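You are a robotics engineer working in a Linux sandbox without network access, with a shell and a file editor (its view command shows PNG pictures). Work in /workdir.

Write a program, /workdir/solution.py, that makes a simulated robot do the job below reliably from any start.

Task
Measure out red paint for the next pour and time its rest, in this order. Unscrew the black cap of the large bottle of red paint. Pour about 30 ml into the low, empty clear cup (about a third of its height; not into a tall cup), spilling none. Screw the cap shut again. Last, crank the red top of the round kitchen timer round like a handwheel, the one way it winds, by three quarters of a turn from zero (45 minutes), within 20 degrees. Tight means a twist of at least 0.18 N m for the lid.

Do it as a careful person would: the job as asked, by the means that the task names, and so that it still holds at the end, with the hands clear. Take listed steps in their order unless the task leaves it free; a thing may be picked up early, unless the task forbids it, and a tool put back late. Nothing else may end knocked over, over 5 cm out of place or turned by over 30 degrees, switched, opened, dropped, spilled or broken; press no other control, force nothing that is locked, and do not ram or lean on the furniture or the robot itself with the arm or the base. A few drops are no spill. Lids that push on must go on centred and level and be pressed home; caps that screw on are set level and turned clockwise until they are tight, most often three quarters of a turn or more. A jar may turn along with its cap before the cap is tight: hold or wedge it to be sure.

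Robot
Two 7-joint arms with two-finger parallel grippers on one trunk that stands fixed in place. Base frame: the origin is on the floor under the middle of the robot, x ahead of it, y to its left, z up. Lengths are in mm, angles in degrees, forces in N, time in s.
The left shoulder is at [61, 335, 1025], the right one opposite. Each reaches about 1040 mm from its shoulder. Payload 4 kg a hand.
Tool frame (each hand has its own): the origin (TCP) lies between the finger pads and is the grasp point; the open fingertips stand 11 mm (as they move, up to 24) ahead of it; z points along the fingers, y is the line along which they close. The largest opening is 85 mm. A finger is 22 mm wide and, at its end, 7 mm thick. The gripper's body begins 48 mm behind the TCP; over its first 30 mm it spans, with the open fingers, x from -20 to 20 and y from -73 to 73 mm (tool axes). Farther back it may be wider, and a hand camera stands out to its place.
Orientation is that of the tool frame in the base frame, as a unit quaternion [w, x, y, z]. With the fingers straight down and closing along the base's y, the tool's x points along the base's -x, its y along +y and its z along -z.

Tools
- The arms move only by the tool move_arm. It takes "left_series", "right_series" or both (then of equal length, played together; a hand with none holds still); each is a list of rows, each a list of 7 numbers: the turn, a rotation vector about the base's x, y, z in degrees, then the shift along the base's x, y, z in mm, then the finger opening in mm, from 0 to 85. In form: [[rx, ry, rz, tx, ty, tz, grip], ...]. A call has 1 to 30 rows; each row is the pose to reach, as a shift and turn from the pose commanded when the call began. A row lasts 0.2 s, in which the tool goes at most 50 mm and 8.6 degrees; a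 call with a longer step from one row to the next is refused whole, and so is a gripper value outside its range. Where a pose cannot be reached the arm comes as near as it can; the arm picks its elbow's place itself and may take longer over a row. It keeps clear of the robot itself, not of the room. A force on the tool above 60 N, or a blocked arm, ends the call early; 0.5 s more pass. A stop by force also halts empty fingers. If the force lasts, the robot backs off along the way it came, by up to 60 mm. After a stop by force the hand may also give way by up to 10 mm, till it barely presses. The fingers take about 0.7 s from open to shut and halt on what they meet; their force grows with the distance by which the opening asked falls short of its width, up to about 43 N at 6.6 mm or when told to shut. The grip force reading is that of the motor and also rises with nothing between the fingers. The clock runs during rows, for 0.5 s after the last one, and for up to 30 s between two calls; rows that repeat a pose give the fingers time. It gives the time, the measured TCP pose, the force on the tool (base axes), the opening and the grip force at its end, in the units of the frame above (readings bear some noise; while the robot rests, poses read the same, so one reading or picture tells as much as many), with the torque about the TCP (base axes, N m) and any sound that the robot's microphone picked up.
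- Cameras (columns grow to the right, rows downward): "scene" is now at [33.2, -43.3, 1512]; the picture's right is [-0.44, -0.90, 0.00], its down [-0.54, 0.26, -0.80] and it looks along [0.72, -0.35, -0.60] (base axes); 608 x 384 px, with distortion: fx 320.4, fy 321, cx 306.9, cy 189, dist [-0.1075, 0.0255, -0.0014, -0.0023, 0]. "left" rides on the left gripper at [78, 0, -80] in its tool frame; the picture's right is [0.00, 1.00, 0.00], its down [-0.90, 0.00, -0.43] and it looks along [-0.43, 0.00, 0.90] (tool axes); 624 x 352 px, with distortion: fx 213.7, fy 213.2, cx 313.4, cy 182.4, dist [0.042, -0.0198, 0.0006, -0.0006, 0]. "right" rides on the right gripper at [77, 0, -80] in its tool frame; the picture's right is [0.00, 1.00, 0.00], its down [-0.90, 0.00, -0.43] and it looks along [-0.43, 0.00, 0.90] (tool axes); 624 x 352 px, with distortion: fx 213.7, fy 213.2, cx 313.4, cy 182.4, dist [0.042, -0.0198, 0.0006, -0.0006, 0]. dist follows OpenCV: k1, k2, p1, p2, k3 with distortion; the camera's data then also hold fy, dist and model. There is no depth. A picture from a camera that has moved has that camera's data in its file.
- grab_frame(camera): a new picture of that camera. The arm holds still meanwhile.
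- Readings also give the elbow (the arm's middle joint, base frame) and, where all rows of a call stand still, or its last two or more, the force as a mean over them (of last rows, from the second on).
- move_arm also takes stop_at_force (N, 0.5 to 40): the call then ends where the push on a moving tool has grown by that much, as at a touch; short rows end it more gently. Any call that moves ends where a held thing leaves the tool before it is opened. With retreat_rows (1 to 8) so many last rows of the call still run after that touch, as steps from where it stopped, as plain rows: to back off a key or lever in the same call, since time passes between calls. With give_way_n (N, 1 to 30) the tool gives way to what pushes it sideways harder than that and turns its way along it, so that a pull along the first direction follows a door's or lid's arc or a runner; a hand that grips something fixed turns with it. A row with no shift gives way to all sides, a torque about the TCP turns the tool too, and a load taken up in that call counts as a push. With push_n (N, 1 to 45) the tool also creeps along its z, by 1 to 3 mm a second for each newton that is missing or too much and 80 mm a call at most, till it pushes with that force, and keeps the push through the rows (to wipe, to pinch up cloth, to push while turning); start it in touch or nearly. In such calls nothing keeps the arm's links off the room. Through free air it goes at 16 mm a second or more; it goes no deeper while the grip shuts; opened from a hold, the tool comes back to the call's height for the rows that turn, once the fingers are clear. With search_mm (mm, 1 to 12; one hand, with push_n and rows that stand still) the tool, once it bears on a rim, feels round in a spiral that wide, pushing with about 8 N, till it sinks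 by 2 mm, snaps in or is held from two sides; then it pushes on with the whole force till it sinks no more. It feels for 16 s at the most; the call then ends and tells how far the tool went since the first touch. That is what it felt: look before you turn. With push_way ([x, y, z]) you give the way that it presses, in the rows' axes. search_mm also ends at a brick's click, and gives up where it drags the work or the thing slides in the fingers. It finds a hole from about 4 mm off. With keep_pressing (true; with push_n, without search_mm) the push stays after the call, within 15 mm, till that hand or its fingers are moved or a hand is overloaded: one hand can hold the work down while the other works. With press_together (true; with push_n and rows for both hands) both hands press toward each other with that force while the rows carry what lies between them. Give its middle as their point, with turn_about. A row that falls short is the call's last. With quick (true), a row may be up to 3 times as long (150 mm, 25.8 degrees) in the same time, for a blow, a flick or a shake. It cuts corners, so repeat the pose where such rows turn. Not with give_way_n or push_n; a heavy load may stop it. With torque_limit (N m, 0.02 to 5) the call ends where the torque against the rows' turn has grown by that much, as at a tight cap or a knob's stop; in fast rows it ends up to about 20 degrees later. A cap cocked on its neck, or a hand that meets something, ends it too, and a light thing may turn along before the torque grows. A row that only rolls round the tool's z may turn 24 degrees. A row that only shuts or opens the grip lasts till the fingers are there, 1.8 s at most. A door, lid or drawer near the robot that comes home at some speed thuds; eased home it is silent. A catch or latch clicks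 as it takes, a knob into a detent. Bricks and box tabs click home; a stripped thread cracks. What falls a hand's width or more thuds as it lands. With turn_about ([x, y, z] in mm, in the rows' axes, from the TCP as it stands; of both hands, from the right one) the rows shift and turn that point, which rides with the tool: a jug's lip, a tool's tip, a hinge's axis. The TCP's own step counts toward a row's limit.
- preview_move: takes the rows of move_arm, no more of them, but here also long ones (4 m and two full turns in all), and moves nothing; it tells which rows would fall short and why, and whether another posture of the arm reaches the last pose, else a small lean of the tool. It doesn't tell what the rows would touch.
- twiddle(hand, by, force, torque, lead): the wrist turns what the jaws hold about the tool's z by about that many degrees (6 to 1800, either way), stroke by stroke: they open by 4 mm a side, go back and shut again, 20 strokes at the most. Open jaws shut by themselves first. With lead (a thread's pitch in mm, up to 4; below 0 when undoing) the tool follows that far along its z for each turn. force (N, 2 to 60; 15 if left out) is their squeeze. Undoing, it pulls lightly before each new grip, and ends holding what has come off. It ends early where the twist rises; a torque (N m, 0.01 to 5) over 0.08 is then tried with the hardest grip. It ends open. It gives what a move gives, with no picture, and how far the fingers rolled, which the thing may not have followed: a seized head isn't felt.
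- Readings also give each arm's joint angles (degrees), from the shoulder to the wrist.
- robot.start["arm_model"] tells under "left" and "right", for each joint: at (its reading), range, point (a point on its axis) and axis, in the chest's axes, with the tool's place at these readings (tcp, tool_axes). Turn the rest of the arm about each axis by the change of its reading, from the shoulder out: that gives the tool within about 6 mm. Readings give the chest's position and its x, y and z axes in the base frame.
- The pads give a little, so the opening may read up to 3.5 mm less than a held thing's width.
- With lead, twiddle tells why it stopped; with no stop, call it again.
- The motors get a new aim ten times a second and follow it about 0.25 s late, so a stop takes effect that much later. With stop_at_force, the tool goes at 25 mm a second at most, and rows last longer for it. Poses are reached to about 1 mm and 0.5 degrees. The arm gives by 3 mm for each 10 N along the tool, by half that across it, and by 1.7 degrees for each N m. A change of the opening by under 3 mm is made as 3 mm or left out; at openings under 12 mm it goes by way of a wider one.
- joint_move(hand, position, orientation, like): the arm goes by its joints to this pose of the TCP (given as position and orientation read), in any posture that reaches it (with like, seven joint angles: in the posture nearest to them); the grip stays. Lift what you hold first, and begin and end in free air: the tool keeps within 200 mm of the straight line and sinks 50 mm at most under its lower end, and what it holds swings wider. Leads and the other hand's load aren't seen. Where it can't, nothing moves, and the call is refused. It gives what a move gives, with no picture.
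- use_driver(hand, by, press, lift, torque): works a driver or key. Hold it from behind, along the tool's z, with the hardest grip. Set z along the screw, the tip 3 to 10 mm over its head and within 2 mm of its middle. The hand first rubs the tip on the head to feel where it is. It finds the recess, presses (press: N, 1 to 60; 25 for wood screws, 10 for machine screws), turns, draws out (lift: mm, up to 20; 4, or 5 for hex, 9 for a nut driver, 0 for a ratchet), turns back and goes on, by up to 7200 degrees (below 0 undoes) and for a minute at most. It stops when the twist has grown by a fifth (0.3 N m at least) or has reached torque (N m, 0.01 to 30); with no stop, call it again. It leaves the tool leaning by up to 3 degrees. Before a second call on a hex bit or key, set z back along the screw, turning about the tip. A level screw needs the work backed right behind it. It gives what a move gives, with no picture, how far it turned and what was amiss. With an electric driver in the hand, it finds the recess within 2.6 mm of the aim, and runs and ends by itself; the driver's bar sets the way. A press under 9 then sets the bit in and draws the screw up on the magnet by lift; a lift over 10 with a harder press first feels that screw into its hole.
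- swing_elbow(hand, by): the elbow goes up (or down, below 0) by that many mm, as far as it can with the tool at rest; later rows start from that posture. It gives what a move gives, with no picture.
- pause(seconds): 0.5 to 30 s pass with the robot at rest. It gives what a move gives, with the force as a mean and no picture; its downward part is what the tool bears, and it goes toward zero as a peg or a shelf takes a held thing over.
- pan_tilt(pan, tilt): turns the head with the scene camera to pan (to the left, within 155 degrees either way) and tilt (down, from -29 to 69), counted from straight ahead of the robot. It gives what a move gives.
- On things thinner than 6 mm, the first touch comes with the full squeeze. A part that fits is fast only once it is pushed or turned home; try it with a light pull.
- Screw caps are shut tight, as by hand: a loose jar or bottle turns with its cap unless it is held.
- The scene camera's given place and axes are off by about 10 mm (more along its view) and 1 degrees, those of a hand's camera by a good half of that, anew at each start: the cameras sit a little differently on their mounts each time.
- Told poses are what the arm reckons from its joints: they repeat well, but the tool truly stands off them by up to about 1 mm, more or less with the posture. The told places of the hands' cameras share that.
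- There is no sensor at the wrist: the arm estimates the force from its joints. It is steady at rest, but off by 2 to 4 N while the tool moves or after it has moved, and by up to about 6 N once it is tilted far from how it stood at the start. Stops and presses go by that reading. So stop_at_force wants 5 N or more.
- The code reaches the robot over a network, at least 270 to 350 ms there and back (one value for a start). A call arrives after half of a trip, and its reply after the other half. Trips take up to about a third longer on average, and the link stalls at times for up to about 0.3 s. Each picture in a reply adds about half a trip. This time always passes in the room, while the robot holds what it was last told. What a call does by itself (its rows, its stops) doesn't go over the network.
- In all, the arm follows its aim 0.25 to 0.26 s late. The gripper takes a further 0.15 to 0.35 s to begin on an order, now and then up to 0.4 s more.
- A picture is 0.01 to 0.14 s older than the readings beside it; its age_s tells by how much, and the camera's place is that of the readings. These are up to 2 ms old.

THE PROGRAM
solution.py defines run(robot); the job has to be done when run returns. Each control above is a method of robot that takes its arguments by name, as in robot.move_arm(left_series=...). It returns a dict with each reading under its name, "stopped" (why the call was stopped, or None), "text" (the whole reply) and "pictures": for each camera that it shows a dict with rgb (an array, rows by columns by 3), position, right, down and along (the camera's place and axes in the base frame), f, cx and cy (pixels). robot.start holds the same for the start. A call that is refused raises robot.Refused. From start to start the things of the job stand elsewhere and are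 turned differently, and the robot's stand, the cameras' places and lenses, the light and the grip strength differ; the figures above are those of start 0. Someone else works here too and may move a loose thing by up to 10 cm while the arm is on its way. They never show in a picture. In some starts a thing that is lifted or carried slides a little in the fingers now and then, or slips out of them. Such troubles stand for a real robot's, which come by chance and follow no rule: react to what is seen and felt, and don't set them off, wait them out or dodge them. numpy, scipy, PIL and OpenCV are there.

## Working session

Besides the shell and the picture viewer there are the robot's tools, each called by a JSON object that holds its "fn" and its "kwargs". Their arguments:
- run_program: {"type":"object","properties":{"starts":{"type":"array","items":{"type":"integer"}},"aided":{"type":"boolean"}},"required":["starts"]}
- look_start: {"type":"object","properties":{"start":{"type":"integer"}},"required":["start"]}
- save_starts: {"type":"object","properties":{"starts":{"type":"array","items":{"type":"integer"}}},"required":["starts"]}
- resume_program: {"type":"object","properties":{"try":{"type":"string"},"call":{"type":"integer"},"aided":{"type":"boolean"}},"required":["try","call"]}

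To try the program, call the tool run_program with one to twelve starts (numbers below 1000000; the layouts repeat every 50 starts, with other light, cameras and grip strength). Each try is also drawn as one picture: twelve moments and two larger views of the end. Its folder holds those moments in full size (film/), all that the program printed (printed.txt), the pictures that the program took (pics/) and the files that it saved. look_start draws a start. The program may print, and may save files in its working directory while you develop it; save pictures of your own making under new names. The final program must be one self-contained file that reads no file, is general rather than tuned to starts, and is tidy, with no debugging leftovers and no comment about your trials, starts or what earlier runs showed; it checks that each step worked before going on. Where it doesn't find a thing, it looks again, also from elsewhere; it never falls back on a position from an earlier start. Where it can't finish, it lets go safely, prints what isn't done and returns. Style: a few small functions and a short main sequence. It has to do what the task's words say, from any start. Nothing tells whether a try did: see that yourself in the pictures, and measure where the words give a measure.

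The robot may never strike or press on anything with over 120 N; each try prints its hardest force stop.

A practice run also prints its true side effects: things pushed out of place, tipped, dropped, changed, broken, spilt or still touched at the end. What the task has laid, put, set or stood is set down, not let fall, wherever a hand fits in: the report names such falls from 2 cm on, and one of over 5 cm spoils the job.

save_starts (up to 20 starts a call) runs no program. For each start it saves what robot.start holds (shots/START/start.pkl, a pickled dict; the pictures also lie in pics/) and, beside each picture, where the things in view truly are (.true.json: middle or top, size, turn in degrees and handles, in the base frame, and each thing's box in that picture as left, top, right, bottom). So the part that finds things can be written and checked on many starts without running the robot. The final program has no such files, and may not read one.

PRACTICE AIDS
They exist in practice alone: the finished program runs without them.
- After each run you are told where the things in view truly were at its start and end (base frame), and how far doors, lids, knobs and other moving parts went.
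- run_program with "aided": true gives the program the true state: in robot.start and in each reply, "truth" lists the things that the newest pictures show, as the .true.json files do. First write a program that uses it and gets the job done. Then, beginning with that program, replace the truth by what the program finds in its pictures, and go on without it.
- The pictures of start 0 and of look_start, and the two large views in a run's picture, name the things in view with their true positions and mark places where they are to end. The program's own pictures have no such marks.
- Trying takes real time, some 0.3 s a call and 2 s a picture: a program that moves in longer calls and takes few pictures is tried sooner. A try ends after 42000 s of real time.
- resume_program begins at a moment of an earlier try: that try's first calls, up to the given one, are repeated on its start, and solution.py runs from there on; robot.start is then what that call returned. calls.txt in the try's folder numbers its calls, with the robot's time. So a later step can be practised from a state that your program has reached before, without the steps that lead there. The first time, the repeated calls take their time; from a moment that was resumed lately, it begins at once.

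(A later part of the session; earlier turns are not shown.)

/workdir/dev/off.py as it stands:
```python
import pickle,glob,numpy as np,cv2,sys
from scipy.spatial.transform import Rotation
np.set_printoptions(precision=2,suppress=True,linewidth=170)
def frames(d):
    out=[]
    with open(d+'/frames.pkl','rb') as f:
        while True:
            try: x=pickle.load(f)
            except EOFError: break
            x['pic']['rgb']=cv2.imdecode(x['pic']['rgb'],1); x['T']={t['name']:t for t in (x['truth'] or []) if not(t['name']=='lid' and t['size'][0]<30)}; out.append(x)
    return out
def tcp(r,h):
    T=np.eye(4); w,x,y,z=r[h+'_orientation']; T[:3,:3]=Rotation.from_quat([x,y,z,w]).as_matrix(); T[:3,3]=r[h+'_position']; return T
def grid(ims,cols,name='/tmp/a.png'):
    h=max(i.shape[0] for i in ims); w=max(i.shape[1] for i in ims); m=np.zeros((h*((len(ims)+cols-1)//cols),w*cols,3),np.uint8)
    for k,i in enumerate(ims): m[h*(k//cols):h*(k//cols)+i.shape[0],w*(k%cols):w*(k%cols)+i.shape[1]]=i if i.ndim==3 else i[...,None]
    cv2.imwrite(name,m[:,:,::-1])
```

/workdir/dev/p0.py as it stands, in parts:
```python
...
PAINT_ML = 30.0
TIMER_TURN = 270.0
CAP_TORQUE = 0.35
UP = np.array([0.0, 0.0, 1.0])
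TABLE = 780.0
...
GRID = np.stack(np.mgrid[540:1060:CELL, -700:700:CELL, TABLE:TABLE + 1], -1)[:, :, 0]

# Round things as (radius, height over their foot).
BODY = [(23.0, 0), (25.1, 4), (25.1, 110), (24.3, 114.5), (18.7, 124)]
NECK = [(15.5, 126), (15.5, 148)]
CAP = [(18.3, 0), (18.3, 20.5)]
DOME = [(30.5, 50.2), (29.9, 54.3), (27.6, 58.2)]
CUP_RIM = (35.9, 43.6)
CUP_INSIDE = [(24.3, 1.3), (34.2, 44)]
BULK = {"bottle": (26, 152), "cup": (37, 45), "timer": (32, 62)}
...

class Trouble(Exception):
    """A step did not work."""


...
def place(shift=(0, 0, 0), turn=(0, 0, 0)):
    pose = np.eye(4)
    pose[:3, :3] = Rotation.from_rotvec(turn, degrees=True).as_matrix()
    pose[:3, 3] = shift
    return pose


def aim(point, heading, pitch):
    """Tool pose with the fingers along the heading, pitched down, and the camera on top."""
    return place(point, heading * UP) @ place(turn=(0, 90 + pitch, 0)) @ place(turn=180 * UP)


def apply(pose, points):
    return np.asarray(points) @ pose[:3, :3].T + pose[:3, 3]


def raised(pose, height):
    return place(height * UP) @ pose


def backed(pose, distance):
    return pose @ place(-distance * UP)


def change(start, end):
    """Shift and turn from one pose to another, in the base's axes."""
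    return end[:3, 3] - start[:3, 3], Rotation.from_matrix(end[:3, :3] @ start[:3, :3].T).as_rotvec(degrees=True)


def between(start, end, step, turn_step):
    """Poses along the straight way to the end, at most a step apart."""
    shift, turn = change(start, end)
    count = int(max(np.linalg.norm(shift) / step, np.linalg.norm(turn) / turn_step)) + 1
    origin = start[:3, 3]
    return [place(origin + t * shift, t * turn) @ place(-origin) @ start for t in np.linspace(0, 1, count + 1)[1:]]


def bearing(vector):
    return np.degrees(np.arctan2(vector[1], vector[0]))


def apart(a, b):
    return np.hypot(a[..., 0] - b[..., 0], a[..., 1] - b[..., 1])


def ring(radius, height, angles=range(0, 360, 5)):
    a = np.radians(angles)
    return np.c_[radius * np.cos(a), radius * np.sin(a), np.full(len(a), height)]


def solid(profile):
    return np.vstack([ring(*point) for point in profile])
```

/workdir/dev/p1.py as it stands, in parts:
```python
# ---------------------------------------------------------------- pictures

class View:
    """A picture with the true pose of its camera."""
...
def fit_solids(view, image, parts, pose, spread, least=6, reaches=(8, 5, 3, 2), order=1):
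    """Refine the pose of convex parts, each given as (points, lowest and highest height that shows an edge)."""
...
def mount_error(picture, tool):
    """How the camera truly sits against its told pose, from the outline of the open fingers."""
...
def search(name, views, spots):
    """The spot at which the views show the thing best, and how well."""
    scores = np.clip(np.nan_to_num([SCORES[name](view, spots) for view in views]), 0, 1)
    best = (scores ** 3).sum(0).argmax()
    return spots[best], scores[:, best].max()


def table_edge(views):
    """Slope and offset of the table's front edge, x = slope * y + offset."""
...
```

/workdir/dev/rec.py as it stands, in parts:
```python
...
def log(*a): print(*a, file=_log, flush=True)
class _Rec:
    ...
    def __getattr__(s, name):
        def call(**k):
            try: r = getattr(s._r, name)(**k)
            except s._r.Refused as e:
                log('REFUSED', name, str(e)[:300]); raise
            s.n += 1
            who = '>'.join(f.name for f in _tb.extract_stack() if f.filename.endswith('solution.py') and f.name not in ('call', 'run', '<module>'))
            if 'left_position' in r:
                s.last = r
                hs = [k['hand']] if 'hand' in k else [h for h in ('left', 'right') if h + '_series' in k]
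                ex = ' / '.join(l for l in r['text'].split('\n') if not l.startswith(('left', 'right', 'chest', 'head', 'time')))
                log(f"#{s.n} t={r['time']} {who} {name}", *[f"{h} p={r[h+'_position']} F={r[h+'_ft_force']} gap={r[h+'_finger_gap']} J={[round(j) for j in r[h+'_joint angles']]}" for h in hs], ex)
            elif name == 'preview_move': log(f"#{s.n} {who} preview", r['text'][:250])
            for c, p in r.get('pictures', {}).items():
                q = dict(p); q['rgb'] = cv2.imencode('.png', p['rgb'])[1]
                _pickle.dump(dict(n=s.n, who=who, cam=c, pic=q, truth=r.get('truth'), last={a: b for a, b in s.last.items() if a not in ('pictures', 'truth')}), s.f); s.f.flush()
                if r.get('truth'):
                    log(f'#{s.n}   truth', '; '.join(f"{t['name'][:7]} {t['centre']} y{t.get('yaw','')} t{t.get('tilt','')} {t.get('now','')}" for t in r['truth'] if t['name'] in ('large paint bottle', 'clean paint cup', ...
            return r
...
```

```bash
cd /workdir; cat > dev/p2.py <<'E'
# ---------------------------------------------------------------- arms

class Arm:
    """One arm with its gripper and camera; pose is the pose last commanded."""

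    def __init__(self, robot, name):
        self.robot, self.name = robot, name
        self.side = 1 if name == "left" else -1
        self.shoulder = np.array([61.0, 335.0 * self.side, 1025.0])
        self.reading, self.opening, self.mount = robot.start, 85, np.eye(4)
        self.pose = self.measured()

    def read(self, key):
        return np.array(self.reading[f"{self.name}_{key}"])

    def measured(self):
        return place(self.read("position"), Rotation.from_quat(np.roll(self.read("orientation"), -1)).as_rotvec(degrees=True))

    def move(self, *way, step=35, turn_step=7, **options):
        """Go through the poses in straight lines; gives why it stopped early, or None."""
        poses = [p for a, b in zip((self.pose, *way), way) for p in between(a, b, step, turn_step)]
        for first in range(0, len(poses), 30):
            part = poses[first:first + 30]
            rows = [np.r_[(*change(self.pose, p)[::-1], self.opening)].tolist() for p in part]
            self.reading = self.robot.move_arm(**{self.name + "_series": rows}, **options)
            self.pose = part[-1]
            shift, turn = np.linalg.norm(change(self.pose, self.measured()), axis=1)
            stopped = self.reading["stopped"] or ("it fell short" if shift > 8 or turn > 4 else None)
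            if stopped or options:
                self.pose = self.measured()
            if stopped:
                return stopped
        return None

    def go(self, *way, **options):
        stopped = self.move(*way, **options)
        if stopped:
            raise Trouble(f"the {self.name} arm stopped: {stopped}")

    def grip(self, opening):
        self.opening = opening
        self.move(self.pose)
        return self.read("finger_gap")

    def twiddle(self, **options):
        self.reading = self.robot.twiddle(hand=self.name, **options)
        self.pose = self.measured()
        return self.reading["stopped"] or ""

    def look(self):
        return View(self.robot.grab_frame(camera=self.name)["pictures"][self.name], self.mount)

    def wrist(self, pose):
        return apply(pose, -WRIST * UP) - self.shoulder

    def strain(self, *poses):
        """0 where the arm is at ease in all the poses, 1 where it is all but stretched or folded."""
        spans = np.linalg.norm([self.wrist(pose) for pose in poses], axis=1)
        return max((spans.max() - 660) / 62, (430 - spans.min()) / 100, 0)

    def aloft(self, pose):
        """The pose lifted over all that stands on the table, and drawn into easy reach."""
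        pose = raised(pose, max(ALOFT - pose[2, 3], 0))
        wrist = self.wrist(pose)
        flat = np.sqrt(np.clip(wrist @ wrist, 330 ** 2, 690 ** 2) - wrist[2] ** 2)
        return place(wrist * [1, 1, 0] * (flat / np.hypot(*wrist[:2]) - 1)) @ pose

    def travel(self, pose):
        """Go up, swing over into an untwisted posture with the elbow high, and come down to the pose."""
        self.go(self.aloft(self.pose))
        over = self.aloft(pose)
        like = [-self.side * bearing(self.wrist(over)), 45, 0, 90, 0, -120 * over[2, 2] - 70, 0]
        try:
            self.reading = self.robot.joint_move(
                hand=self.name, position=over[:3, 3].tolist(), like=np.array(like).tolist(),
                orientation=np.roll(Rotation.from_matrix(over[:3, :3]).as_quat(), 1).tolist())
            self.pose = self.measured()
        except self.robot.Refused:
            self.go(over)
        self.go(pose)

    def park(self):
        self.travel(aim((520, 420 * self.side, ALOFT), 0, 42))


E
cat > dev/p3.py <<'E'
# ---------------------------------------------------------------- planning

class Bench:
    """What is known of the table: its front edge and where the things stand."""

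    def __init__(self):
        self.edge, self.places = None, {}

    def depth(self, points):
        return points[..., 0] - np.polyval(self.edge, points[..., 1])

    def crowding(self, poses, balls, but):
        """0 where the balls that ride with the tool keep well clear of the things, 1 where they all but touch."""
        centres = np.array([apply(pose, balls[:, :3]) for pose in poses])

        def gap(across, top):
            return (np.hypot(np.maximum(across, 0), np.maximum(centres[..., 2] - TABLE - top, 0)) - balls[:, 3]).min()

        gaps = [gap(apart(centres, spot) - BULK[name][0], BULK[name][1]) for name, spot in self.places.items() if name != but]
        return max(0, (25 - min(gaps)) / 20, (10 - gap(FREE_DEPTH - self.depth(centres), 60)) / 40)


def cheapest(options):
    """Of (loads, value) pairs, the value whose loads keep farthest under 1, with its cost."""
    return min(((np.sum(np.power(loads, 4)), value) for loads, value in options), key=lambda option: option[0])


def side_grip(spot, heading):
    return aim(spot + GRIP_HEIGHT * UP, heading, GRIP_PITCH)


def headings(arm, spot):
    """Headings from which the arm may come to a spot, each with how awkward it is."""
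    straight = bearing(spot - arm.shoulder)
    return [(straight + off, (abs(off) + 40) / 140) for off in range(-60, 61, 10) if abs(straight + off) < 95]


def plan_grip(bench, arm, spot):
    def option(heading, awkward):
        grip = side_grip(spot, heading)
        way = [backed(grip, d) for d in (0, STANDOFF / 2, STANDOFF)]
        return (awkward, arm.strain(*way), bench.crowding(way, HAND, "bottle")), grip

    return cheapest(option(*heading) for heading in headings(arm, spot))


def plan_work(bench, holder, turner):
    """The holder's grip at a free spot of the table over which the turner can stand upright."""
    def option(y, depth):
        spot = np.array([np.polyval(bench.edge, y) + depth, y, TABLE])
        strain = turner.strain(aim(spot + 180 * UP, 0, 90))
        cost, grip = plan_grip(bench, holder, spot) if strain < 1.2 else (99, None)
        return (strain, cost ** 0.25, 30 / depth, apart(spot, bench.places["cup"]) / 900), grip

    return cheapest(option(y * turner.side, depth) for y in range(-60, 460, 20) for depth in (38, 50, 70))


def poured(holder, grip, roll):
    return grip @ place(turn=holder.side * roll * UP)


def plan_pour(bench, holder):
    """The upright pose from which rolling the wrist brings the bottle's lip over the cup."""
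    cup = bench.places["cup"]

    def option(heading, awkward):
        grip = aim(cup + POUR_HEIGHT * UP, heading, GRIP_PITCH)
        mouth = apply(poured(holder, grip, 88) @ np.linalg.inv(side_grip(0, 0)), NECK[1][1] * UP)
        grip = place((cup - mouth) * [1, 1, 0]) @ grip
        way = [poured(holder, grip, roll) for roll in (0, 30, 60, 80, 100)]
        return (awkward, holder.strain(grip), bench.crowding(way, HAND, "bottle")), grip

    return cheapest(option(*heading) for heading in headings(holder, cup))


def plan_strokes(bench, arm):
    """First heading and pitch for the strokes on the timer: as steep as the arm's reach allows."""
    dial = bench.places["timer"] + DIAL_HEIGHT * UP

    def option(first, awkward, pitch):
        way = [aim(dial, first - turn, pitch) for turn in np.linspace(0, STROKE, 5)]
        strain = arm.strain(*way, backed(way[0], 50), backed(way[-1], 50))
        return (awkward, strain, bench.crowding(way, HAND[:-3], "timer"), (100 - pitch) / 65), (first, pitch)

    return cheapest(option(heading + STROKE / 2, awkward, pitch)
                    for heading, awkward in headings(arm, dial) for pitch in range(30, 86, 5))


E
python3 - <<'E'
s=open('/workdir/dev/p0.py').read()
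s=s.replace('''
# Round things''','''FREE_DEPTH = 300
ALOFT = TABLE + 240
WRIST = 310
GRIP_HEIGHT, GRIP_PITCH, STANDOFF = 72, 7, 75
POUR_HEIGHT = 98
DIAL_HEIGHT, STROKE = 58, 68

# Round things''').replace('''

class Trouble''','''# Balls (x, y, z, radius) that cover hand, wrist and camera; the last three cover a held bottle.
HAND = np.array([
    (0, 44, 3, 14), (0, -44, 3, 14), (0, 56, -30, 19), (0, -56, -30, 19), (0, 48, -62, 23), (0, -48, -62, 23),
    (0, 0, -70, 25), (0, 0, -115, 39), (0, 0, -170, 46), (0, 0, -240, 48), (0, 0, -310, 55), (85, 0, -95, 23),
    (60, 28, -155, 20), (60, -28, -155, 20), (-55, 0, 7, 30), (-15, 0, 2, 26), (25, 0, -3, 26),
])


class Trouble''')
open('/workdir/dev/p0.py','w').write(s)
E
cat > dev/tplan.py <<'E'
import sys,time; sys.path.insert(0,'dev')
from off import *
exec(''.join(open(f'dev/p{i}.py').read() for i in range(4)))
class Rb: start=pickle.load(open('shots/0/start.pkl','rb'))
A=[Arm(Rb,'left'),Arm(Rb,'right')]
L=pickle.load(open('dev/lay.pkl','rb'))
for s,(e,P) in enumerate(L):
    b=Bench(); b.edge=e; b.places=P; o=f'{s:2}'; t=time.time()
    for H,K in(A,A[::-1]):
        g=plan_grip(b,H,P['bottle']); w=plan_work(b,H,K); p=plan_pour(b,H)
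        o+=f" | {H.name[0]} g{min(g[0],99):5.2f} w{min(w[0],99):5.2f} {w[1][:2,3].round() if w[1] is not None else ''} p{min(p[0],99):5.2f} {bearing(p[1][:3,2]):4.0f}"
    c,(f,p)=plan_strokes(b,A[1]); print(o,f'| T {c:.2f} {f:.0f} {p} {time.time()-t:.0f}s')
E
python3 dev/tplan.py
```

```text
 0 | l g 0.01 w 0.16 [ 692. -240.] p 2.29  -47 | r g 0.01 w 0.49 [712. 260.] p 2.32   21 | T 0.01 19 85 0s
 1 | l g 0.01 w 0.04 [ 670. -200.] p 2.29  -27 | r g 0.08 w 0.14 [708. 280.] p 2.29   27 | T 0.04 34 75 0s
 2 | l g 0.03 w 0.44 [ 721. -300.] p 2.29  -21 | r g 0.13 w 0.18 [702. 340.] p 2.29   28 | T 0.26 42 55 0s
 3 | l g 0.73 w 0.15 [ 693. -340.] p 2.29  -35 | r g 0.37 w 0.64 [715. 280.] p 2.29   15 | T 0.03 26 75 0s
 4 | l g 0.04 w 0.06 [ 693. -320.] p 2.29  -30 | r g 0.01 w 0.18 [697. 280.] p 2.29   24 | T 0.16 43 60 0s
 5 | l g 0.01 w 2.37 [ 739. -200.] p 2.29  -23 | r g59.75 w 0.34 [715. 360.] p 2.29   19 | T 0.05 40 70 0s
 6 | l g 0.01 w 0.16 [ 675. -160.] p 2.29  -29 | r g 0.10 w 0.37 [715. 260.] p 2.29   20 | T 0.01 40 85 0s
 7 | l g 0.04 w 2.23 [ 747. -260.] p 2.29  -20 | r g 0.01 w 0.17 [700. 360.] p 2.29   30 | T 0.05 33 70 0s
 8 | l g 0.02 w 0.17 [ 701. -360.] p 9.41  -27 | r g 0.02 w 1.55 [737. 280.] p 2.29    2 | T 0.03 30 75 0s
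 9 | l g 0.01 w 0.05 [ 686. -300.] p 2.29  -28 | r g 0.01 w 0.37 [714. 260.] p 2.29   18 | T 0.01 19 85 0s
10 | l g 0.05 w 0.04 [ 654. -320.] p 2.29  -39 | r g 0.02 w 0.06 [669. 180.] p 2.32   39 | T 0.11 50 65 0s
11 | l g 0.06 w 0.16 [ 699. -340.] p 2.29  -30 | r g 2.25 w 0.63 [715. 280.] p 2.29   14 | T 6.60 81 30 0s
12 | l g 0.11 w 0.05 [ 681. -240.] p 2.29  -25 | r g 0.06 w 0.05 [668. 200.] p 2.29   23 | T 0.12 47 65 0s
13 | l g 0.08 w 0.16 [ 684. -220.] p 2.29  -18 | r g 0.01 w 0.04 [662. 200.] p 2.34   62 | T 0.57 55 45 0s
14 | l g 0.06 w 0.08 [ 694. -300.] p 2.29  -20 | r g 0.01 w 1.05 [729. 260.] p 2.29   25 | T 0.01 54 85 0s
15 | l g 0.11 w 0.04 [ 660. -200.] p 2.29  -35 | r g 0.02 w 0.07 [667. 160.] p 2.29   14 | T 0.01 28 85 0s
16 | l g 0.11 w 0.31 [ 712. -300.] p 2.29  -16 | r g 0.01 w 0.15 [696. 340.] p 2.29   35 | T 0.31 41 55 0s
17 | l g 0.04 w 0.43 [ 722. -320.] p 2.29  -27 | r g 0.01 w 0.44 [722. 320.] p 2.29   25 | T 0.43 45 50 0s
18 | l g 0.11 w 0.21 [ 706. -280.] p 2.30  -23 | r g 0.01 w 0.12 [683. 220.] p 2.29    9 | T 0.03 64 75 0s
19 | l g 0.06 w 0.15 [ 687. -240.] p 2.29  -47 | r g 0.01 w 0.99 [721. 240.] p 2.32   20 | T 0.26 36 55 0s
20 | l g 0.01 w 0.06 [ 686. -260.] p 2.29  -22 | r g 0.09 w 0.70 [718. 260.] p 2.29   25 | T 0.01 26 85 0s
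21 | l g 0.01 w 0.76 [ 722. -300.] p 2.29  -15 | r g 0.01 w 0.41 [721. 340.] p 2.29   28 | T 0.25 35 55 0s
22 | l g 0.07 w 0.12 [ 703. -260.] p 2.31  -34 | r g 4.27 w 0.04 [663. 240.] p 2.29   35 | T 0.40 46 50 0s
23 | l g 0.03 w 0.14 [ 708. -320.] p 2.29  -22 | r g 0.04 w 2.09 [745. 260.] p 2.29   21 | T 0.03 31 75 0s
24 | l g 0.01 w 0.06 [ 659. -160.] p 2.29  -15 | r g 0.01 w 0.04 [672. 260.] p 2.29   36 | T 0.01 32 85 0s
25 | l g 0.01 w 0.05 [ 688. -400.] p 3.08  -26 | r g 0.01 w 0.43 [711. 260.] p 2.29    5 | T 0.01 44 85 0s
26 | l g 0.06 w 0.06 [ 666. -180.] p 2.29  -17 | r g 0.08 w 0.05 [686. 260.] p 2.29   29 | T 0.01 40 85 0s
27 | l g 0.01 w 0.35 [ 718. -340.] p 2.29  -26 | r g 0.04 w 0.90 [728. 300.] p 2.29   23 | T 0.02 26 80 0s
28 | l g 0.06 w 0.04 [ 658. -180.] p 2.29  -30 | r g 0.01 w 0.05 [676. 220.] p 2.29   27 | T 0.01 23 85 0s
29 | l g 0.01 w 0.05 [ 688. -280.] p 2.29  -27 | r g 0.01 w 0.54 [722. 260.] p 2.29   22 | T 0.01 25 85 0s
```

```bash
cd /workdir; python3 - <<'E'
s=open('dev/p0.py').read()
s=s.replace("BODY = [(23.0, 0), (25.1, 4), (25.1, 110), (24.3, 114.5), (18.7, 124)]","FOOT = [(23.0, 0), (25.1, 4), (25.1, 30)]\nSHOULDER = [(25.1, 88), (25.1, 110), (24.3, 114.5), (18.7, 124)]")
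s=s.replace("CAP = [(18.3, 0), (18.3, 20.5)]","CAP = [(18.3, 130.4), (18.3, 151)]")
open('dev/p0.py','w').write(s)
s=open('dev/p3.py').read()
s=s.replace("""    return grip @ place(turn=holder.side * roll * UP)""","""    return raised(grip, 0.7 * max(80 - roll, 0)) @ place(turn=holder.side * roll * UP)""")
s=s.replace('''def plan_strokes''','''def plan_watch(bench, turner, pour_heading):
    """A pose from which the turner's camera sees into the cup from under the bottle's mouth."""
    def option(off):
        pose = aim(bench.places["cup"], pour_heading - turner.side * off, 30) @ place((12, 0, -222))
        return ((abs(off - 80) + 40) / 100, turner.strain(pose), bench.crowding([pose], HAND[:-3], "bottle")), pose

    return cheapest(option(off) for off in range(60, 131, 10))


def plan_strokes''')
open('dev/p3.py','w').write(s)
E
cat > dev/p4.py <<'E'
# ---------------------------------------------------------------- finding and measuring

def survey(bench, arms):
    """Calibrate the hand cameras, then find the table's edge and the three things."""
    for arm in arms:
        arm.go(place(np.array([480, 400 * arm.side, 1080]) - arm.pose[:3, 3]) @ arm.pose)
    views = []
    for arm in arms:
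        arm.park()
        home, shots = arm.pose, []
        for pose in (aim((520, 130 * arm.side, ALOFT), -20 * arm.side, 42), home):
            arm.go(pose, pose)
            picture = arm.look().picture
            shots.append((*mount_error(picture, arm.measured()), picture))
        arm.mount = max(shots, key=lambda shot: shot[1])[0]
        views += [View(picture, arm.mount) for _, _, picture in shots]
    bench.edge = table_edge(views)
    spots = GRID[abs(bench.depth(GRID) - 190) < 190]
    for name in SCORES:
        bench.places[name], score = search(name, views, spots)
        log('survey', name, bench.places[name], score)  # DEBUG


def locate(name, view, near):
    """The exact place of a thing that stands within 13 cm of where it was, or None."""
    spot, score = search(name, [view], GRID[apart(GRID, near) < 130])
    flat = [5, 5, 0.01, 0.01, 0.01, 0.01]
    if name == "cup":
        pose, share = fit_solids(view, view.grey, [(ring(*CUP_RIM), 0, 99)], place(spot), flat, 0.5, (4, 3, 2), 2)
    elif name == "timer":
        pose, share = fit_solids(view, view.redness, [(solid(DOME), 0, 99)], place(spot), flat)
    else:
        pose, share = fit_solids(view, view.redness, [(solid(FOOT), 0, 25), (solid(SHOULDER), 94, 123)], place(spot), flat, reaches=(12, 8, 5, 3, 2))
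    log('locate', name, spot, round(score, 2), pose[:3, 3].round(1), round(share, 2))  # DEBUG
    return pose[:3, 3] if score > 0.5 and share > 0.5 else None


def find(bench, arm, name):
    """Look for a thing again; gives how far it stands from where it was thought to be."""
    spot = locate(name, arm.look(), bench.places[name])
    if spot is None:
        raise Trouble(f"the {name} is not to be seen")
    moved, bench.places[name] = apart(spot, bench.places[name]), spot
    return moved


def held_bottle(arm, guess, capped):
    """The bottle's pose in the tool frame of the hand that is round it."""
    view, tool = arm.look(), arm.measured()
    parts = [(solid(SHOULDER), 94, 123)] + ([] if capped else [(solid(NECK), 129, 149)])
    pose, share = fit_solids(view, view.redness, parts, tool @ guess, [3, 3, 5, 2, 2, 0.01], reaches=(16, 10, 5, 3, 2))
    log('held', pose[:3, 3].round(1), 'mid', apply(pose, 74 * UP).round(1), 'cap', apply(pose, 141 * UP).round(1), 'axis', pose[:3, 2].round(3), round(share, 2), 'mouth in tool', apply(np.linalg.inv(tool) @ pose, 148 * UP).round(1))  # DEBUG
    return np.linalg.inv(tool) @ pose


def paint_in(view, cup):
    """Millilitres in the cup, from how high the red stands on its far wall."""
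    (r0, z0), (r1, z1) = CUP_INSIDE
    heights = np.arange(z0, z1 - 4, 0.2)
    radii = np.interp(heights, (z0, z1), (r0, r1))
    far = bearing(cup - view.eye) + np.arange(-60, 61, 5)
    wall = cup + np.array([ring(r, z, far) for r, z in zip(radii, heights)])
    redness = view.at(view.redness, wall)
    red = view.at(view.red, wall) > 0.5
    if red[:10].mean() < 0.2:
        return 0.0
    half = (np.median(redness[red]) + np.percentile(redness, 15)) / 2
    top = min(int(np.percentile((redness > half).sum(0), 45)), len(heights) - 1)
    return np.pi * (heights[top] - z0) * (r0 ** 2 + r0 * radii[top] + radii[top] ** 2) / 3000


# ---------------------------------------------------------------- the bottle

def take_bottle(bench, arm):
    for _ in range(4):
        heading = bearing(plan_grip(bench, arm, bench.places["bottle"])[1][:3, 2])
        arm.travel(backed(side_grip(bench.places["bottle"], heading), STANDOFF))
        if find(bench, arm, "bottle") > 15:
            continue
        grip = side_grip(bench.places["bottle"], heading)
        arm.go(backed(grip, STANDOFF - 15), grip, step=15)
        if 45 < arm.grip(0) < 53:
            return held_bottle(arm, np.linalg.inv(side_grip(0, 0)), True)
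        arm.grip(85)
        arm.go(backed(grip, STANDOFF))
    raise Trouble("the bottle could not be gripped")


def carry(arm, goal):
    height = TABLE + GRIP_HEIGHT + 80
    arm.go(raised(arm.pose, height - arm.pose[2, 3]), raised(goal, height - goal[2, 3]), goal, step=20, turn_step=4)


def set_down(arm, grip, held, capped):
    carry(arm, raised(grip, 25))
    held = held_bottle(arm, held, capped)
    drop = apply(arm.pose @ held, solid(FOOT))[:, 2].min() - TABLE
    arm.move(raised(arm.pose, -drop - 2), step=5)
    return held_bottle(arm, held, capped)


def unscrew(holder, turner, held):
    top = apply(holder.measured() @ held, CAP[1][1] * UP)
    seat = aim(top, bearing(top - turner.shoulder), 90)
    turner.opening = 60
    turner.travel(backed(seat, 28))
    turner.go(seat, seat, step=10)
    if not 33 < turner.grip(0) < 39:
        raise Trouble("the cap could not be gripped")
    for _ in range(3):
        if "come off" in turner.twiddle(by=-540, force=40, torque=1.5, lead=-3):
            break
    else:
        raise Trouble("the cap does not come off")
    off = turner.pose
    turner.go(raised(off, top[2] + 28 - off[2, 3]), step=8)
    held = held_bottle(holder, held, False)
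    turner.look()
    return held, place(-apply(holder.measured() @ held, CAP[1][1] * UP)) @ off


def pour(bench, holder, turner, held):
    turner.park()
    grip = plan_pour(bench, holder)[1]
    carry(holder, poured(holder, grip, 0))
    turner.travel(plan_watch(bench, turner, bearing(grip[:3, 2]))[1])
    find(bench, turner, "cup")
    held = held_bottle(holder, held, False)
    cup = bench.places["cup"]
    grip = place((cup - apply(poured(holder, grip, 88) @ held, 153 * UP)) * [1, 1, 0]) @ grip
    roll, ml = 66, 0.0
    holder.go(poured(holder, grip, roll), turn_step=3)
    while ml < PAINT_ML - 3 and roll < 115:
        before, ml = ml, paint_in(turner.look(), cup)
        log('roll', roll, 'ml', round(ml, 1))  # DEBUG
        if ml - before < 0.4 and ml < PAINT_ML - 3:
            roll += 0.5 if ml else 1.5
            holder.go(poured(holder, grip, roll))
    holder.go(poured(holder, grip, roll - 12), turn_step=4)
    holder.robot.pause(seconds=2)
    log('poured', paint_in(turner.look(), cup))  # DEBUG
    holder.go(poured(holder, grip, 0), turn_step=4)
    log('poured', paint_in(turner.look(), cup))  # DEBUG
    turner.park()
    return held


def screw_on(holder, turner, held, off):
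    top = apply(holder.measured() @ held, CAP[1][1] * UP)
    seat = place(top - off[2, 3] * UP) @ off
    turner.travel(raised(seat, 28))
    turner.look()
    turner.move(raised(seat, -2), step=3, stop_at_force=6)
    log('seat', turner.pose[2, 3] - top[2])  # DEBUG
    holder.look()
    for _ in range(3):
        if turner.twiddle(by=540, force=30, torque=CAP_TORQUE, lead=3):
            break
    turner.grip(60)
    turner.go(raised(turner.pose, 28))
    turner.opening = 85
    turner.park()
    holder.look()


def release(arm):
    arm.grip(85)
    arm.go(backed(arm.pose, STANDOFF), step=15)
    arm.park()


# ---------------------------------------------------------------- the timer

def wind_timer(bench, arms):
    arm = min(arms, key=lambda arm: plan_strokes(bench, arm)[0])
    first, pitch = plan_strokes(bench, arm)[1]
    arm.travel(backed(aim(bench.places["timer"] + DIAL_HEIGHT * UP, first, pitch), 50))
    turned = 0
    while turned < TIMER_TURN - 3:
        find(bench, arm, "timer")
        dial = bench.places["timer"] + DIAL_HEIGHT * UP
        start = aim(dial, first, pitch)
        arm.go(backed(start, 40), start, step=15)
        if not 58 < arm.grip(0) < 64:
            raise Trouble("the timer could not be gripped")
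        before = arm.measured()
        end = aim(dial, first - min(STROKE + 2, TIMER_TURN + 4 - turned), pitch)
        arm.move(*[start] * 6, end, turn_step=4, push_n=20, push_way=[0, 0, -1])
        turned -= change(before, arm.measured())[1][2]
        log('turned', turned)  # DEBUG
        arm.grip(85)
        arm.go(backed(end, 40), backed(start, 50))
    arm.look()
    arm.park()


def run(robot):
    bench, arms = Bench(), (Arm(robot, "left"), Arm(robot, "right"))
    survey(bench, arms)
    holder, turner = min((arms, arms[::-1]), key=lambda pair: plan_grip(bench, pair[0], bench.places["bottle"])[0]
                         + plan_work(bench, *pair)[0] + plan_pour(bench, pair[0])[0])
    held = take_bottle(bench, holder)
    home, work = holder.pose, plan_work(bench, holder, turner)[1]
    held = set_down(holder, work, held, True)
    held, off = unscrew(holder, turner, held)
    held = pour(bench, holder, turner, held)
    held = set_down(holder, work, held, False)
    screw_on(holder, turner, held, off)
    set_down(holder, home, held, True)
    release(holder)
    wind_timer(bench, arms)
E
cat > dev/build.sh <<'E'
#!/bin/bash
# build.sh dev | final
cd /workdir
if [ "$1" = final ]; then cat dev/p[0-9].py | grep -v '# DEBUG' > solution.py; else cat dev/p[0-9].py dev/rec.py > solution.py; fi
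python3 -m py_compile solution.py; rm -rf __pycache__; wc -l solution.py
E
chmod +x dev/build.sh; dev/build.sh dev
```

```text
692 solution.py
```

{"fn": "run_program", "kwargs": {"starts": [1], "aided": true}}

```text
start 1: the program crashed; ended at 120 s after 40 calls; force stops 0; side effects: stock crimson is still touched; stock crimson/cap is still touched; picture: runs/013_start1/film.png
truly, at the start (base frame, mm): large paint bottle middle [833.0, 279.0, 854.0], turned -167.0 degrees; clean paint cup middle [720.0, 4.0, 802.0], turned 22.0 degrees; dial middle [796.0, -336.0, 828.0], turned to 0.0 degrees (shut 0.0, open 355.0)
truly, at the end (base frame, mm): large paint bottle middle [673.0, -219.0, 855.0], turned 153.0 degrees; clean paint cup middle [720.0, 4.0, 802.0], turned 22.0 degrees; dial middle [796.0, -336.0, 828.0], turned to 0.0 degrees (shut 0.0, open 355.0); lid middle [638.0, -273.0, 1008.0], turned -169.0 degrees; kitchen timer middle [796.0, -336.0, 797.0], turned -44.0 degrees; paint cup middle [1011.0, -364.0, 802.0], turned -95.0 degrees; silicone spatula middle [1031.0, -329.0, 834.0], turned 61.0 degrees; silicone spatula middle [1103.0, -280.0, 836.0], turned 91.0 degrees; paint cup middle [1102.0, -324.0, 802.0], turned -95.0 degrees
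truly, parts that move: dial turns from 0 (shut) to 355 (open) degrees: 0 at the start, 0 to 0 on the way, 0 at the end
Traceback (most recent call last):
  File "solution.py", line 342, in travel
    self.reading = self.robot.joint_move(
                   ~~~~~~~~~~~~~~~~~~~~~^
  File "solution.py", line 672, in call
    try: r = getattr(s._r, name)(**k)
             ~~~~~~~~~~~~~~~~~~~^^^^^
Refused: it found no way there; nothing moved

During handling of the above exception, another exception occurred:

Traceback (most recent call last):
  File "solution.py", line 692, in run
    _run(_Rec(robot))
    ~~~~^^^^^^^^^^^^^
  File "solution.py", line 656, in run
    held = pour(bench, holder, turner, held)
  File "solution.py", line 573, in pour
    turner.park()
    ~~~~~~~~~~~^^
  File "solution.py", line 351, in park
    self.travel(aim((520, 420 * self.side, ALOFT), 0, 42))
    ~~~~~~~~~~~^^^^^^^^^^^^^^^^^^^^^^^^^^^^^^^^^^^^^^^^^^^
  File "solution.py", line 347, in travel
    self.go(over)
    ~~~~~~~^^^^^^
  File "solution.py", line 306, in go
    raise Trouble(f"the {self.name} arm stopped: {stopped}")
<run_path>.Trouble: the right arm stopped: it fell short
```

```bash
cd /workdir; d=$(ls -d runs/* | tail -1); grep -v -E 'survey>|pour>go|park' $d/log.txt | sed -E 's/; clean p[^;]*//; s/>move move_arm//; s/\.0\b//g' | awk '!(/truth/ && / t[678][0-9] /)' | cut -c1-175 | grep -v "ml 0$"
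```

```text
#7   truth large p [833, 279, 854] y-167 t0 ; dial [796, -336, 828] y t 0; lid [833, 279, 921] y-167 t0 ; kitchen [796, -336, 797] y-44 t0 
#9   truth large p [833, 279, 854] y-167 t0 ; dial [796, -336, 828] y t 0; lid [833, 279, 921] y-167 t0 ; kitchen [796, -336, 797] y-44 t0 
#14   truth large p [833, 279, 854] y-167 t0 ; dial [796, -336, 828] y t 0; lid [833, 279, 921] y-167 t0 ; kitchen [796, -336, 797] y-44 t0 
#16   truth large p [833, 279, 854] y-167 t0 ; dial [796, -336, 828] y t 0; lid [833, 279, 921] y-167 t0 ; kitchen [796, -336, 797] y-44 t0 
survey bottle [837.5 280.  780. ] 0.9854808
survey timer [ 797.5 -335.   780. ] 0.9835172
survey cup [722.5   2.5 780. ] 0.9875533
#17 t=48.8 take_bottle>travel>go left p=[535.7, 425.8, 1020.4] F=[1.4, 1.8, 1.9] gap=85.2 J=[-80, 14, -68, 127, -36, 1, 55] 
#18 t=52.9 take_bottle>travel joint_move left p=[763.2, 284.8, 1019.6] F=[2.7, 2.6, -0.4] gap=85.2 J=[-12, 43, -22, 116, -3, -59, 16] 
#19 t=54.8 take_bottle>travel>go left p=[763.2, 284.9, 861.7] F=[1.4, 2.6, 0] gap=85.2 J=[-10, 66, -17, 112, 5, -79, 15] 
#20   truth large p [833, 279, 854] y-167 t0 ; dial [796, -336, 828] y t 0; lid [833, 279, 921] y-167 t0 
locate bottle [837.5 280.  780. ] 0.79 [833.4 279.3 780. ] 0.91
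#21 t=57.4 take_bottle>go left p=[833.4, 279, 851.6] F=[0.6, 2.5, 0.7] gap=85.2 J=[-8, 69, -18, 98, 4, -68, 15] 
#22 t=59.8 take_bottle>grip left p=[833, 279.7, 852.4] F=[0.6, 2.5, 0.8] gap=49.1 J=[-8, 69, -17, 98, 4, -68, 15] 
#23   truth large p [833, 280, 854] y-167 t0 ; dial [796, -336, 828] y t 0; lid [834, 280, 921] y-167 t0 
held [837.3 280.4 781.1] mid [834.8 279.7 855.1] cap [832.6 279.  922.1] axis [-0.033 -0.01   0.999] 0.83 mouth in tool [76.1  0.8 -9.6]
#24 t=67.3 set_down>carry>go left p=[680.5, -201.4, 932.5] F=[2.6, 2.3, -0.3] gap=49.1 J=[24, 63, -28, 92, 1, -54, 25] 
#25 t=69 set_down>carry>go left p=[674.2, -219.9, 877.2] F=[2.8, 1.4, 0] gap=48.8 J=[25, 70, -28, 88, 4, -57, 25] 
#26   truth large p [673, -219, 873] y153 t3 ; dial [796, -336, 828] y t 0; lid [670, -216, 940] y153 t3 ; kitchen [796, -336, 797] y-44 t0 
held [ 678.4 -221.8  800.3] mid [ 673.5 -218.8  874. ] cap [ 669.  -216.   940.8] axis [-0.066  0.041  0.997] 0.67 mouth in tool [ 69.4   0.5 -15. ]
#27 t=71.5 set_down left p=[674, -219.6, 859.2] F=[2.3, 1.3, 2.8] gap=48.8 J=[25, 73, -28, 88, 5, -58, 25] 
#28   truth large p [673, -219, 855] y153 t4 ; dial [796, -336, 828] y t 0; lid [670, -216, 922] y153 t4 ; kitchen [796, -336, 797] y-44 t0 
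held [ 677.3 -222.2  782.2] mid [ 673.2 -218.8  856. ] cap [ 669.5 -215.7  922.9] axis [-0.055  0.046  0.997] 0.73 mouth in tool [ 69.4   0.1 -14.6]
#29 t=73.6 unscrew>travel>go right p=[536.3, -425.7, 1019.8] F=[1, 2, 0.9] gap=60.4 J=[-79, 14, -67, 127, -18, 1, 37] 
#30 t=79.4 unscrew>travel joint_move right p=[668.7, -215, 1020] F=[0.3, 0.1, -0.2] gap=60.4 J=[16, 47, 17, 41, -12, 94, 6] 
#31 t=80.7 unscrew>travel>go right p=[668.8, -215.8, 961.2] F=[0, -0.8, 0.9] gap=60.4 J=[18, 47, 18, 52, -13, 83, 8] 
#32 t=82.4 unscrew>go right p=[668.3, -216.2, 932.9] F=[0.2, -2, 0.9] gap=60.4 J=[18, 48, 18, 55, -14, 78, 8] 
#33 t=84.6 unscrew>grip right p=[668.5, -216.2, 933.3] F=[0.3, -2.5, 0] gap=36.7 J=[18, 48, 18, 55, -13, 78, 8] 
#34 t=112.5 unscrew>twiddle twiddle right p=[670.9, -217.2, 942.7] F=[-1.2, 0, -0.3] gap=36 J=[1, 50, -25, 52, 19, 81, 160] fingers rolled: -350 / strokes: 3 / stopped: it has
#35 t=114 unscrew>go right p=[670.7, -216.6, 961.4] F=[1.2, 1.2, 0.9] gap=36 J=[1, 49, -25, 50, 19, 84, 161] 
#36   truth large p [673, -219, 855] y153 t2 ; dial [796, -336, 828] y t 0; lid [671, -217, 948] y145 t1 ; kitchen [796, -336, 797] y-44 t0 
held [ 673.1 -216.6  780.8] mid [ 672.7 -217.8  854.8] cap [ 672.3 -218.9  921.8] axis [-0.006 -0.017  1.   ] 0.7 mouth in tool [68.9  0.7 -9.8]
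#37   truth large p [673, -219, 855] y153 t2 ; dial [796, -336, 828] y t 0; lid [671, -217, 948] y145 t1 ; kitchen [796, -336, 797] y-44 t0 
REFUSED joint_move it found no way there; nothing moved
```

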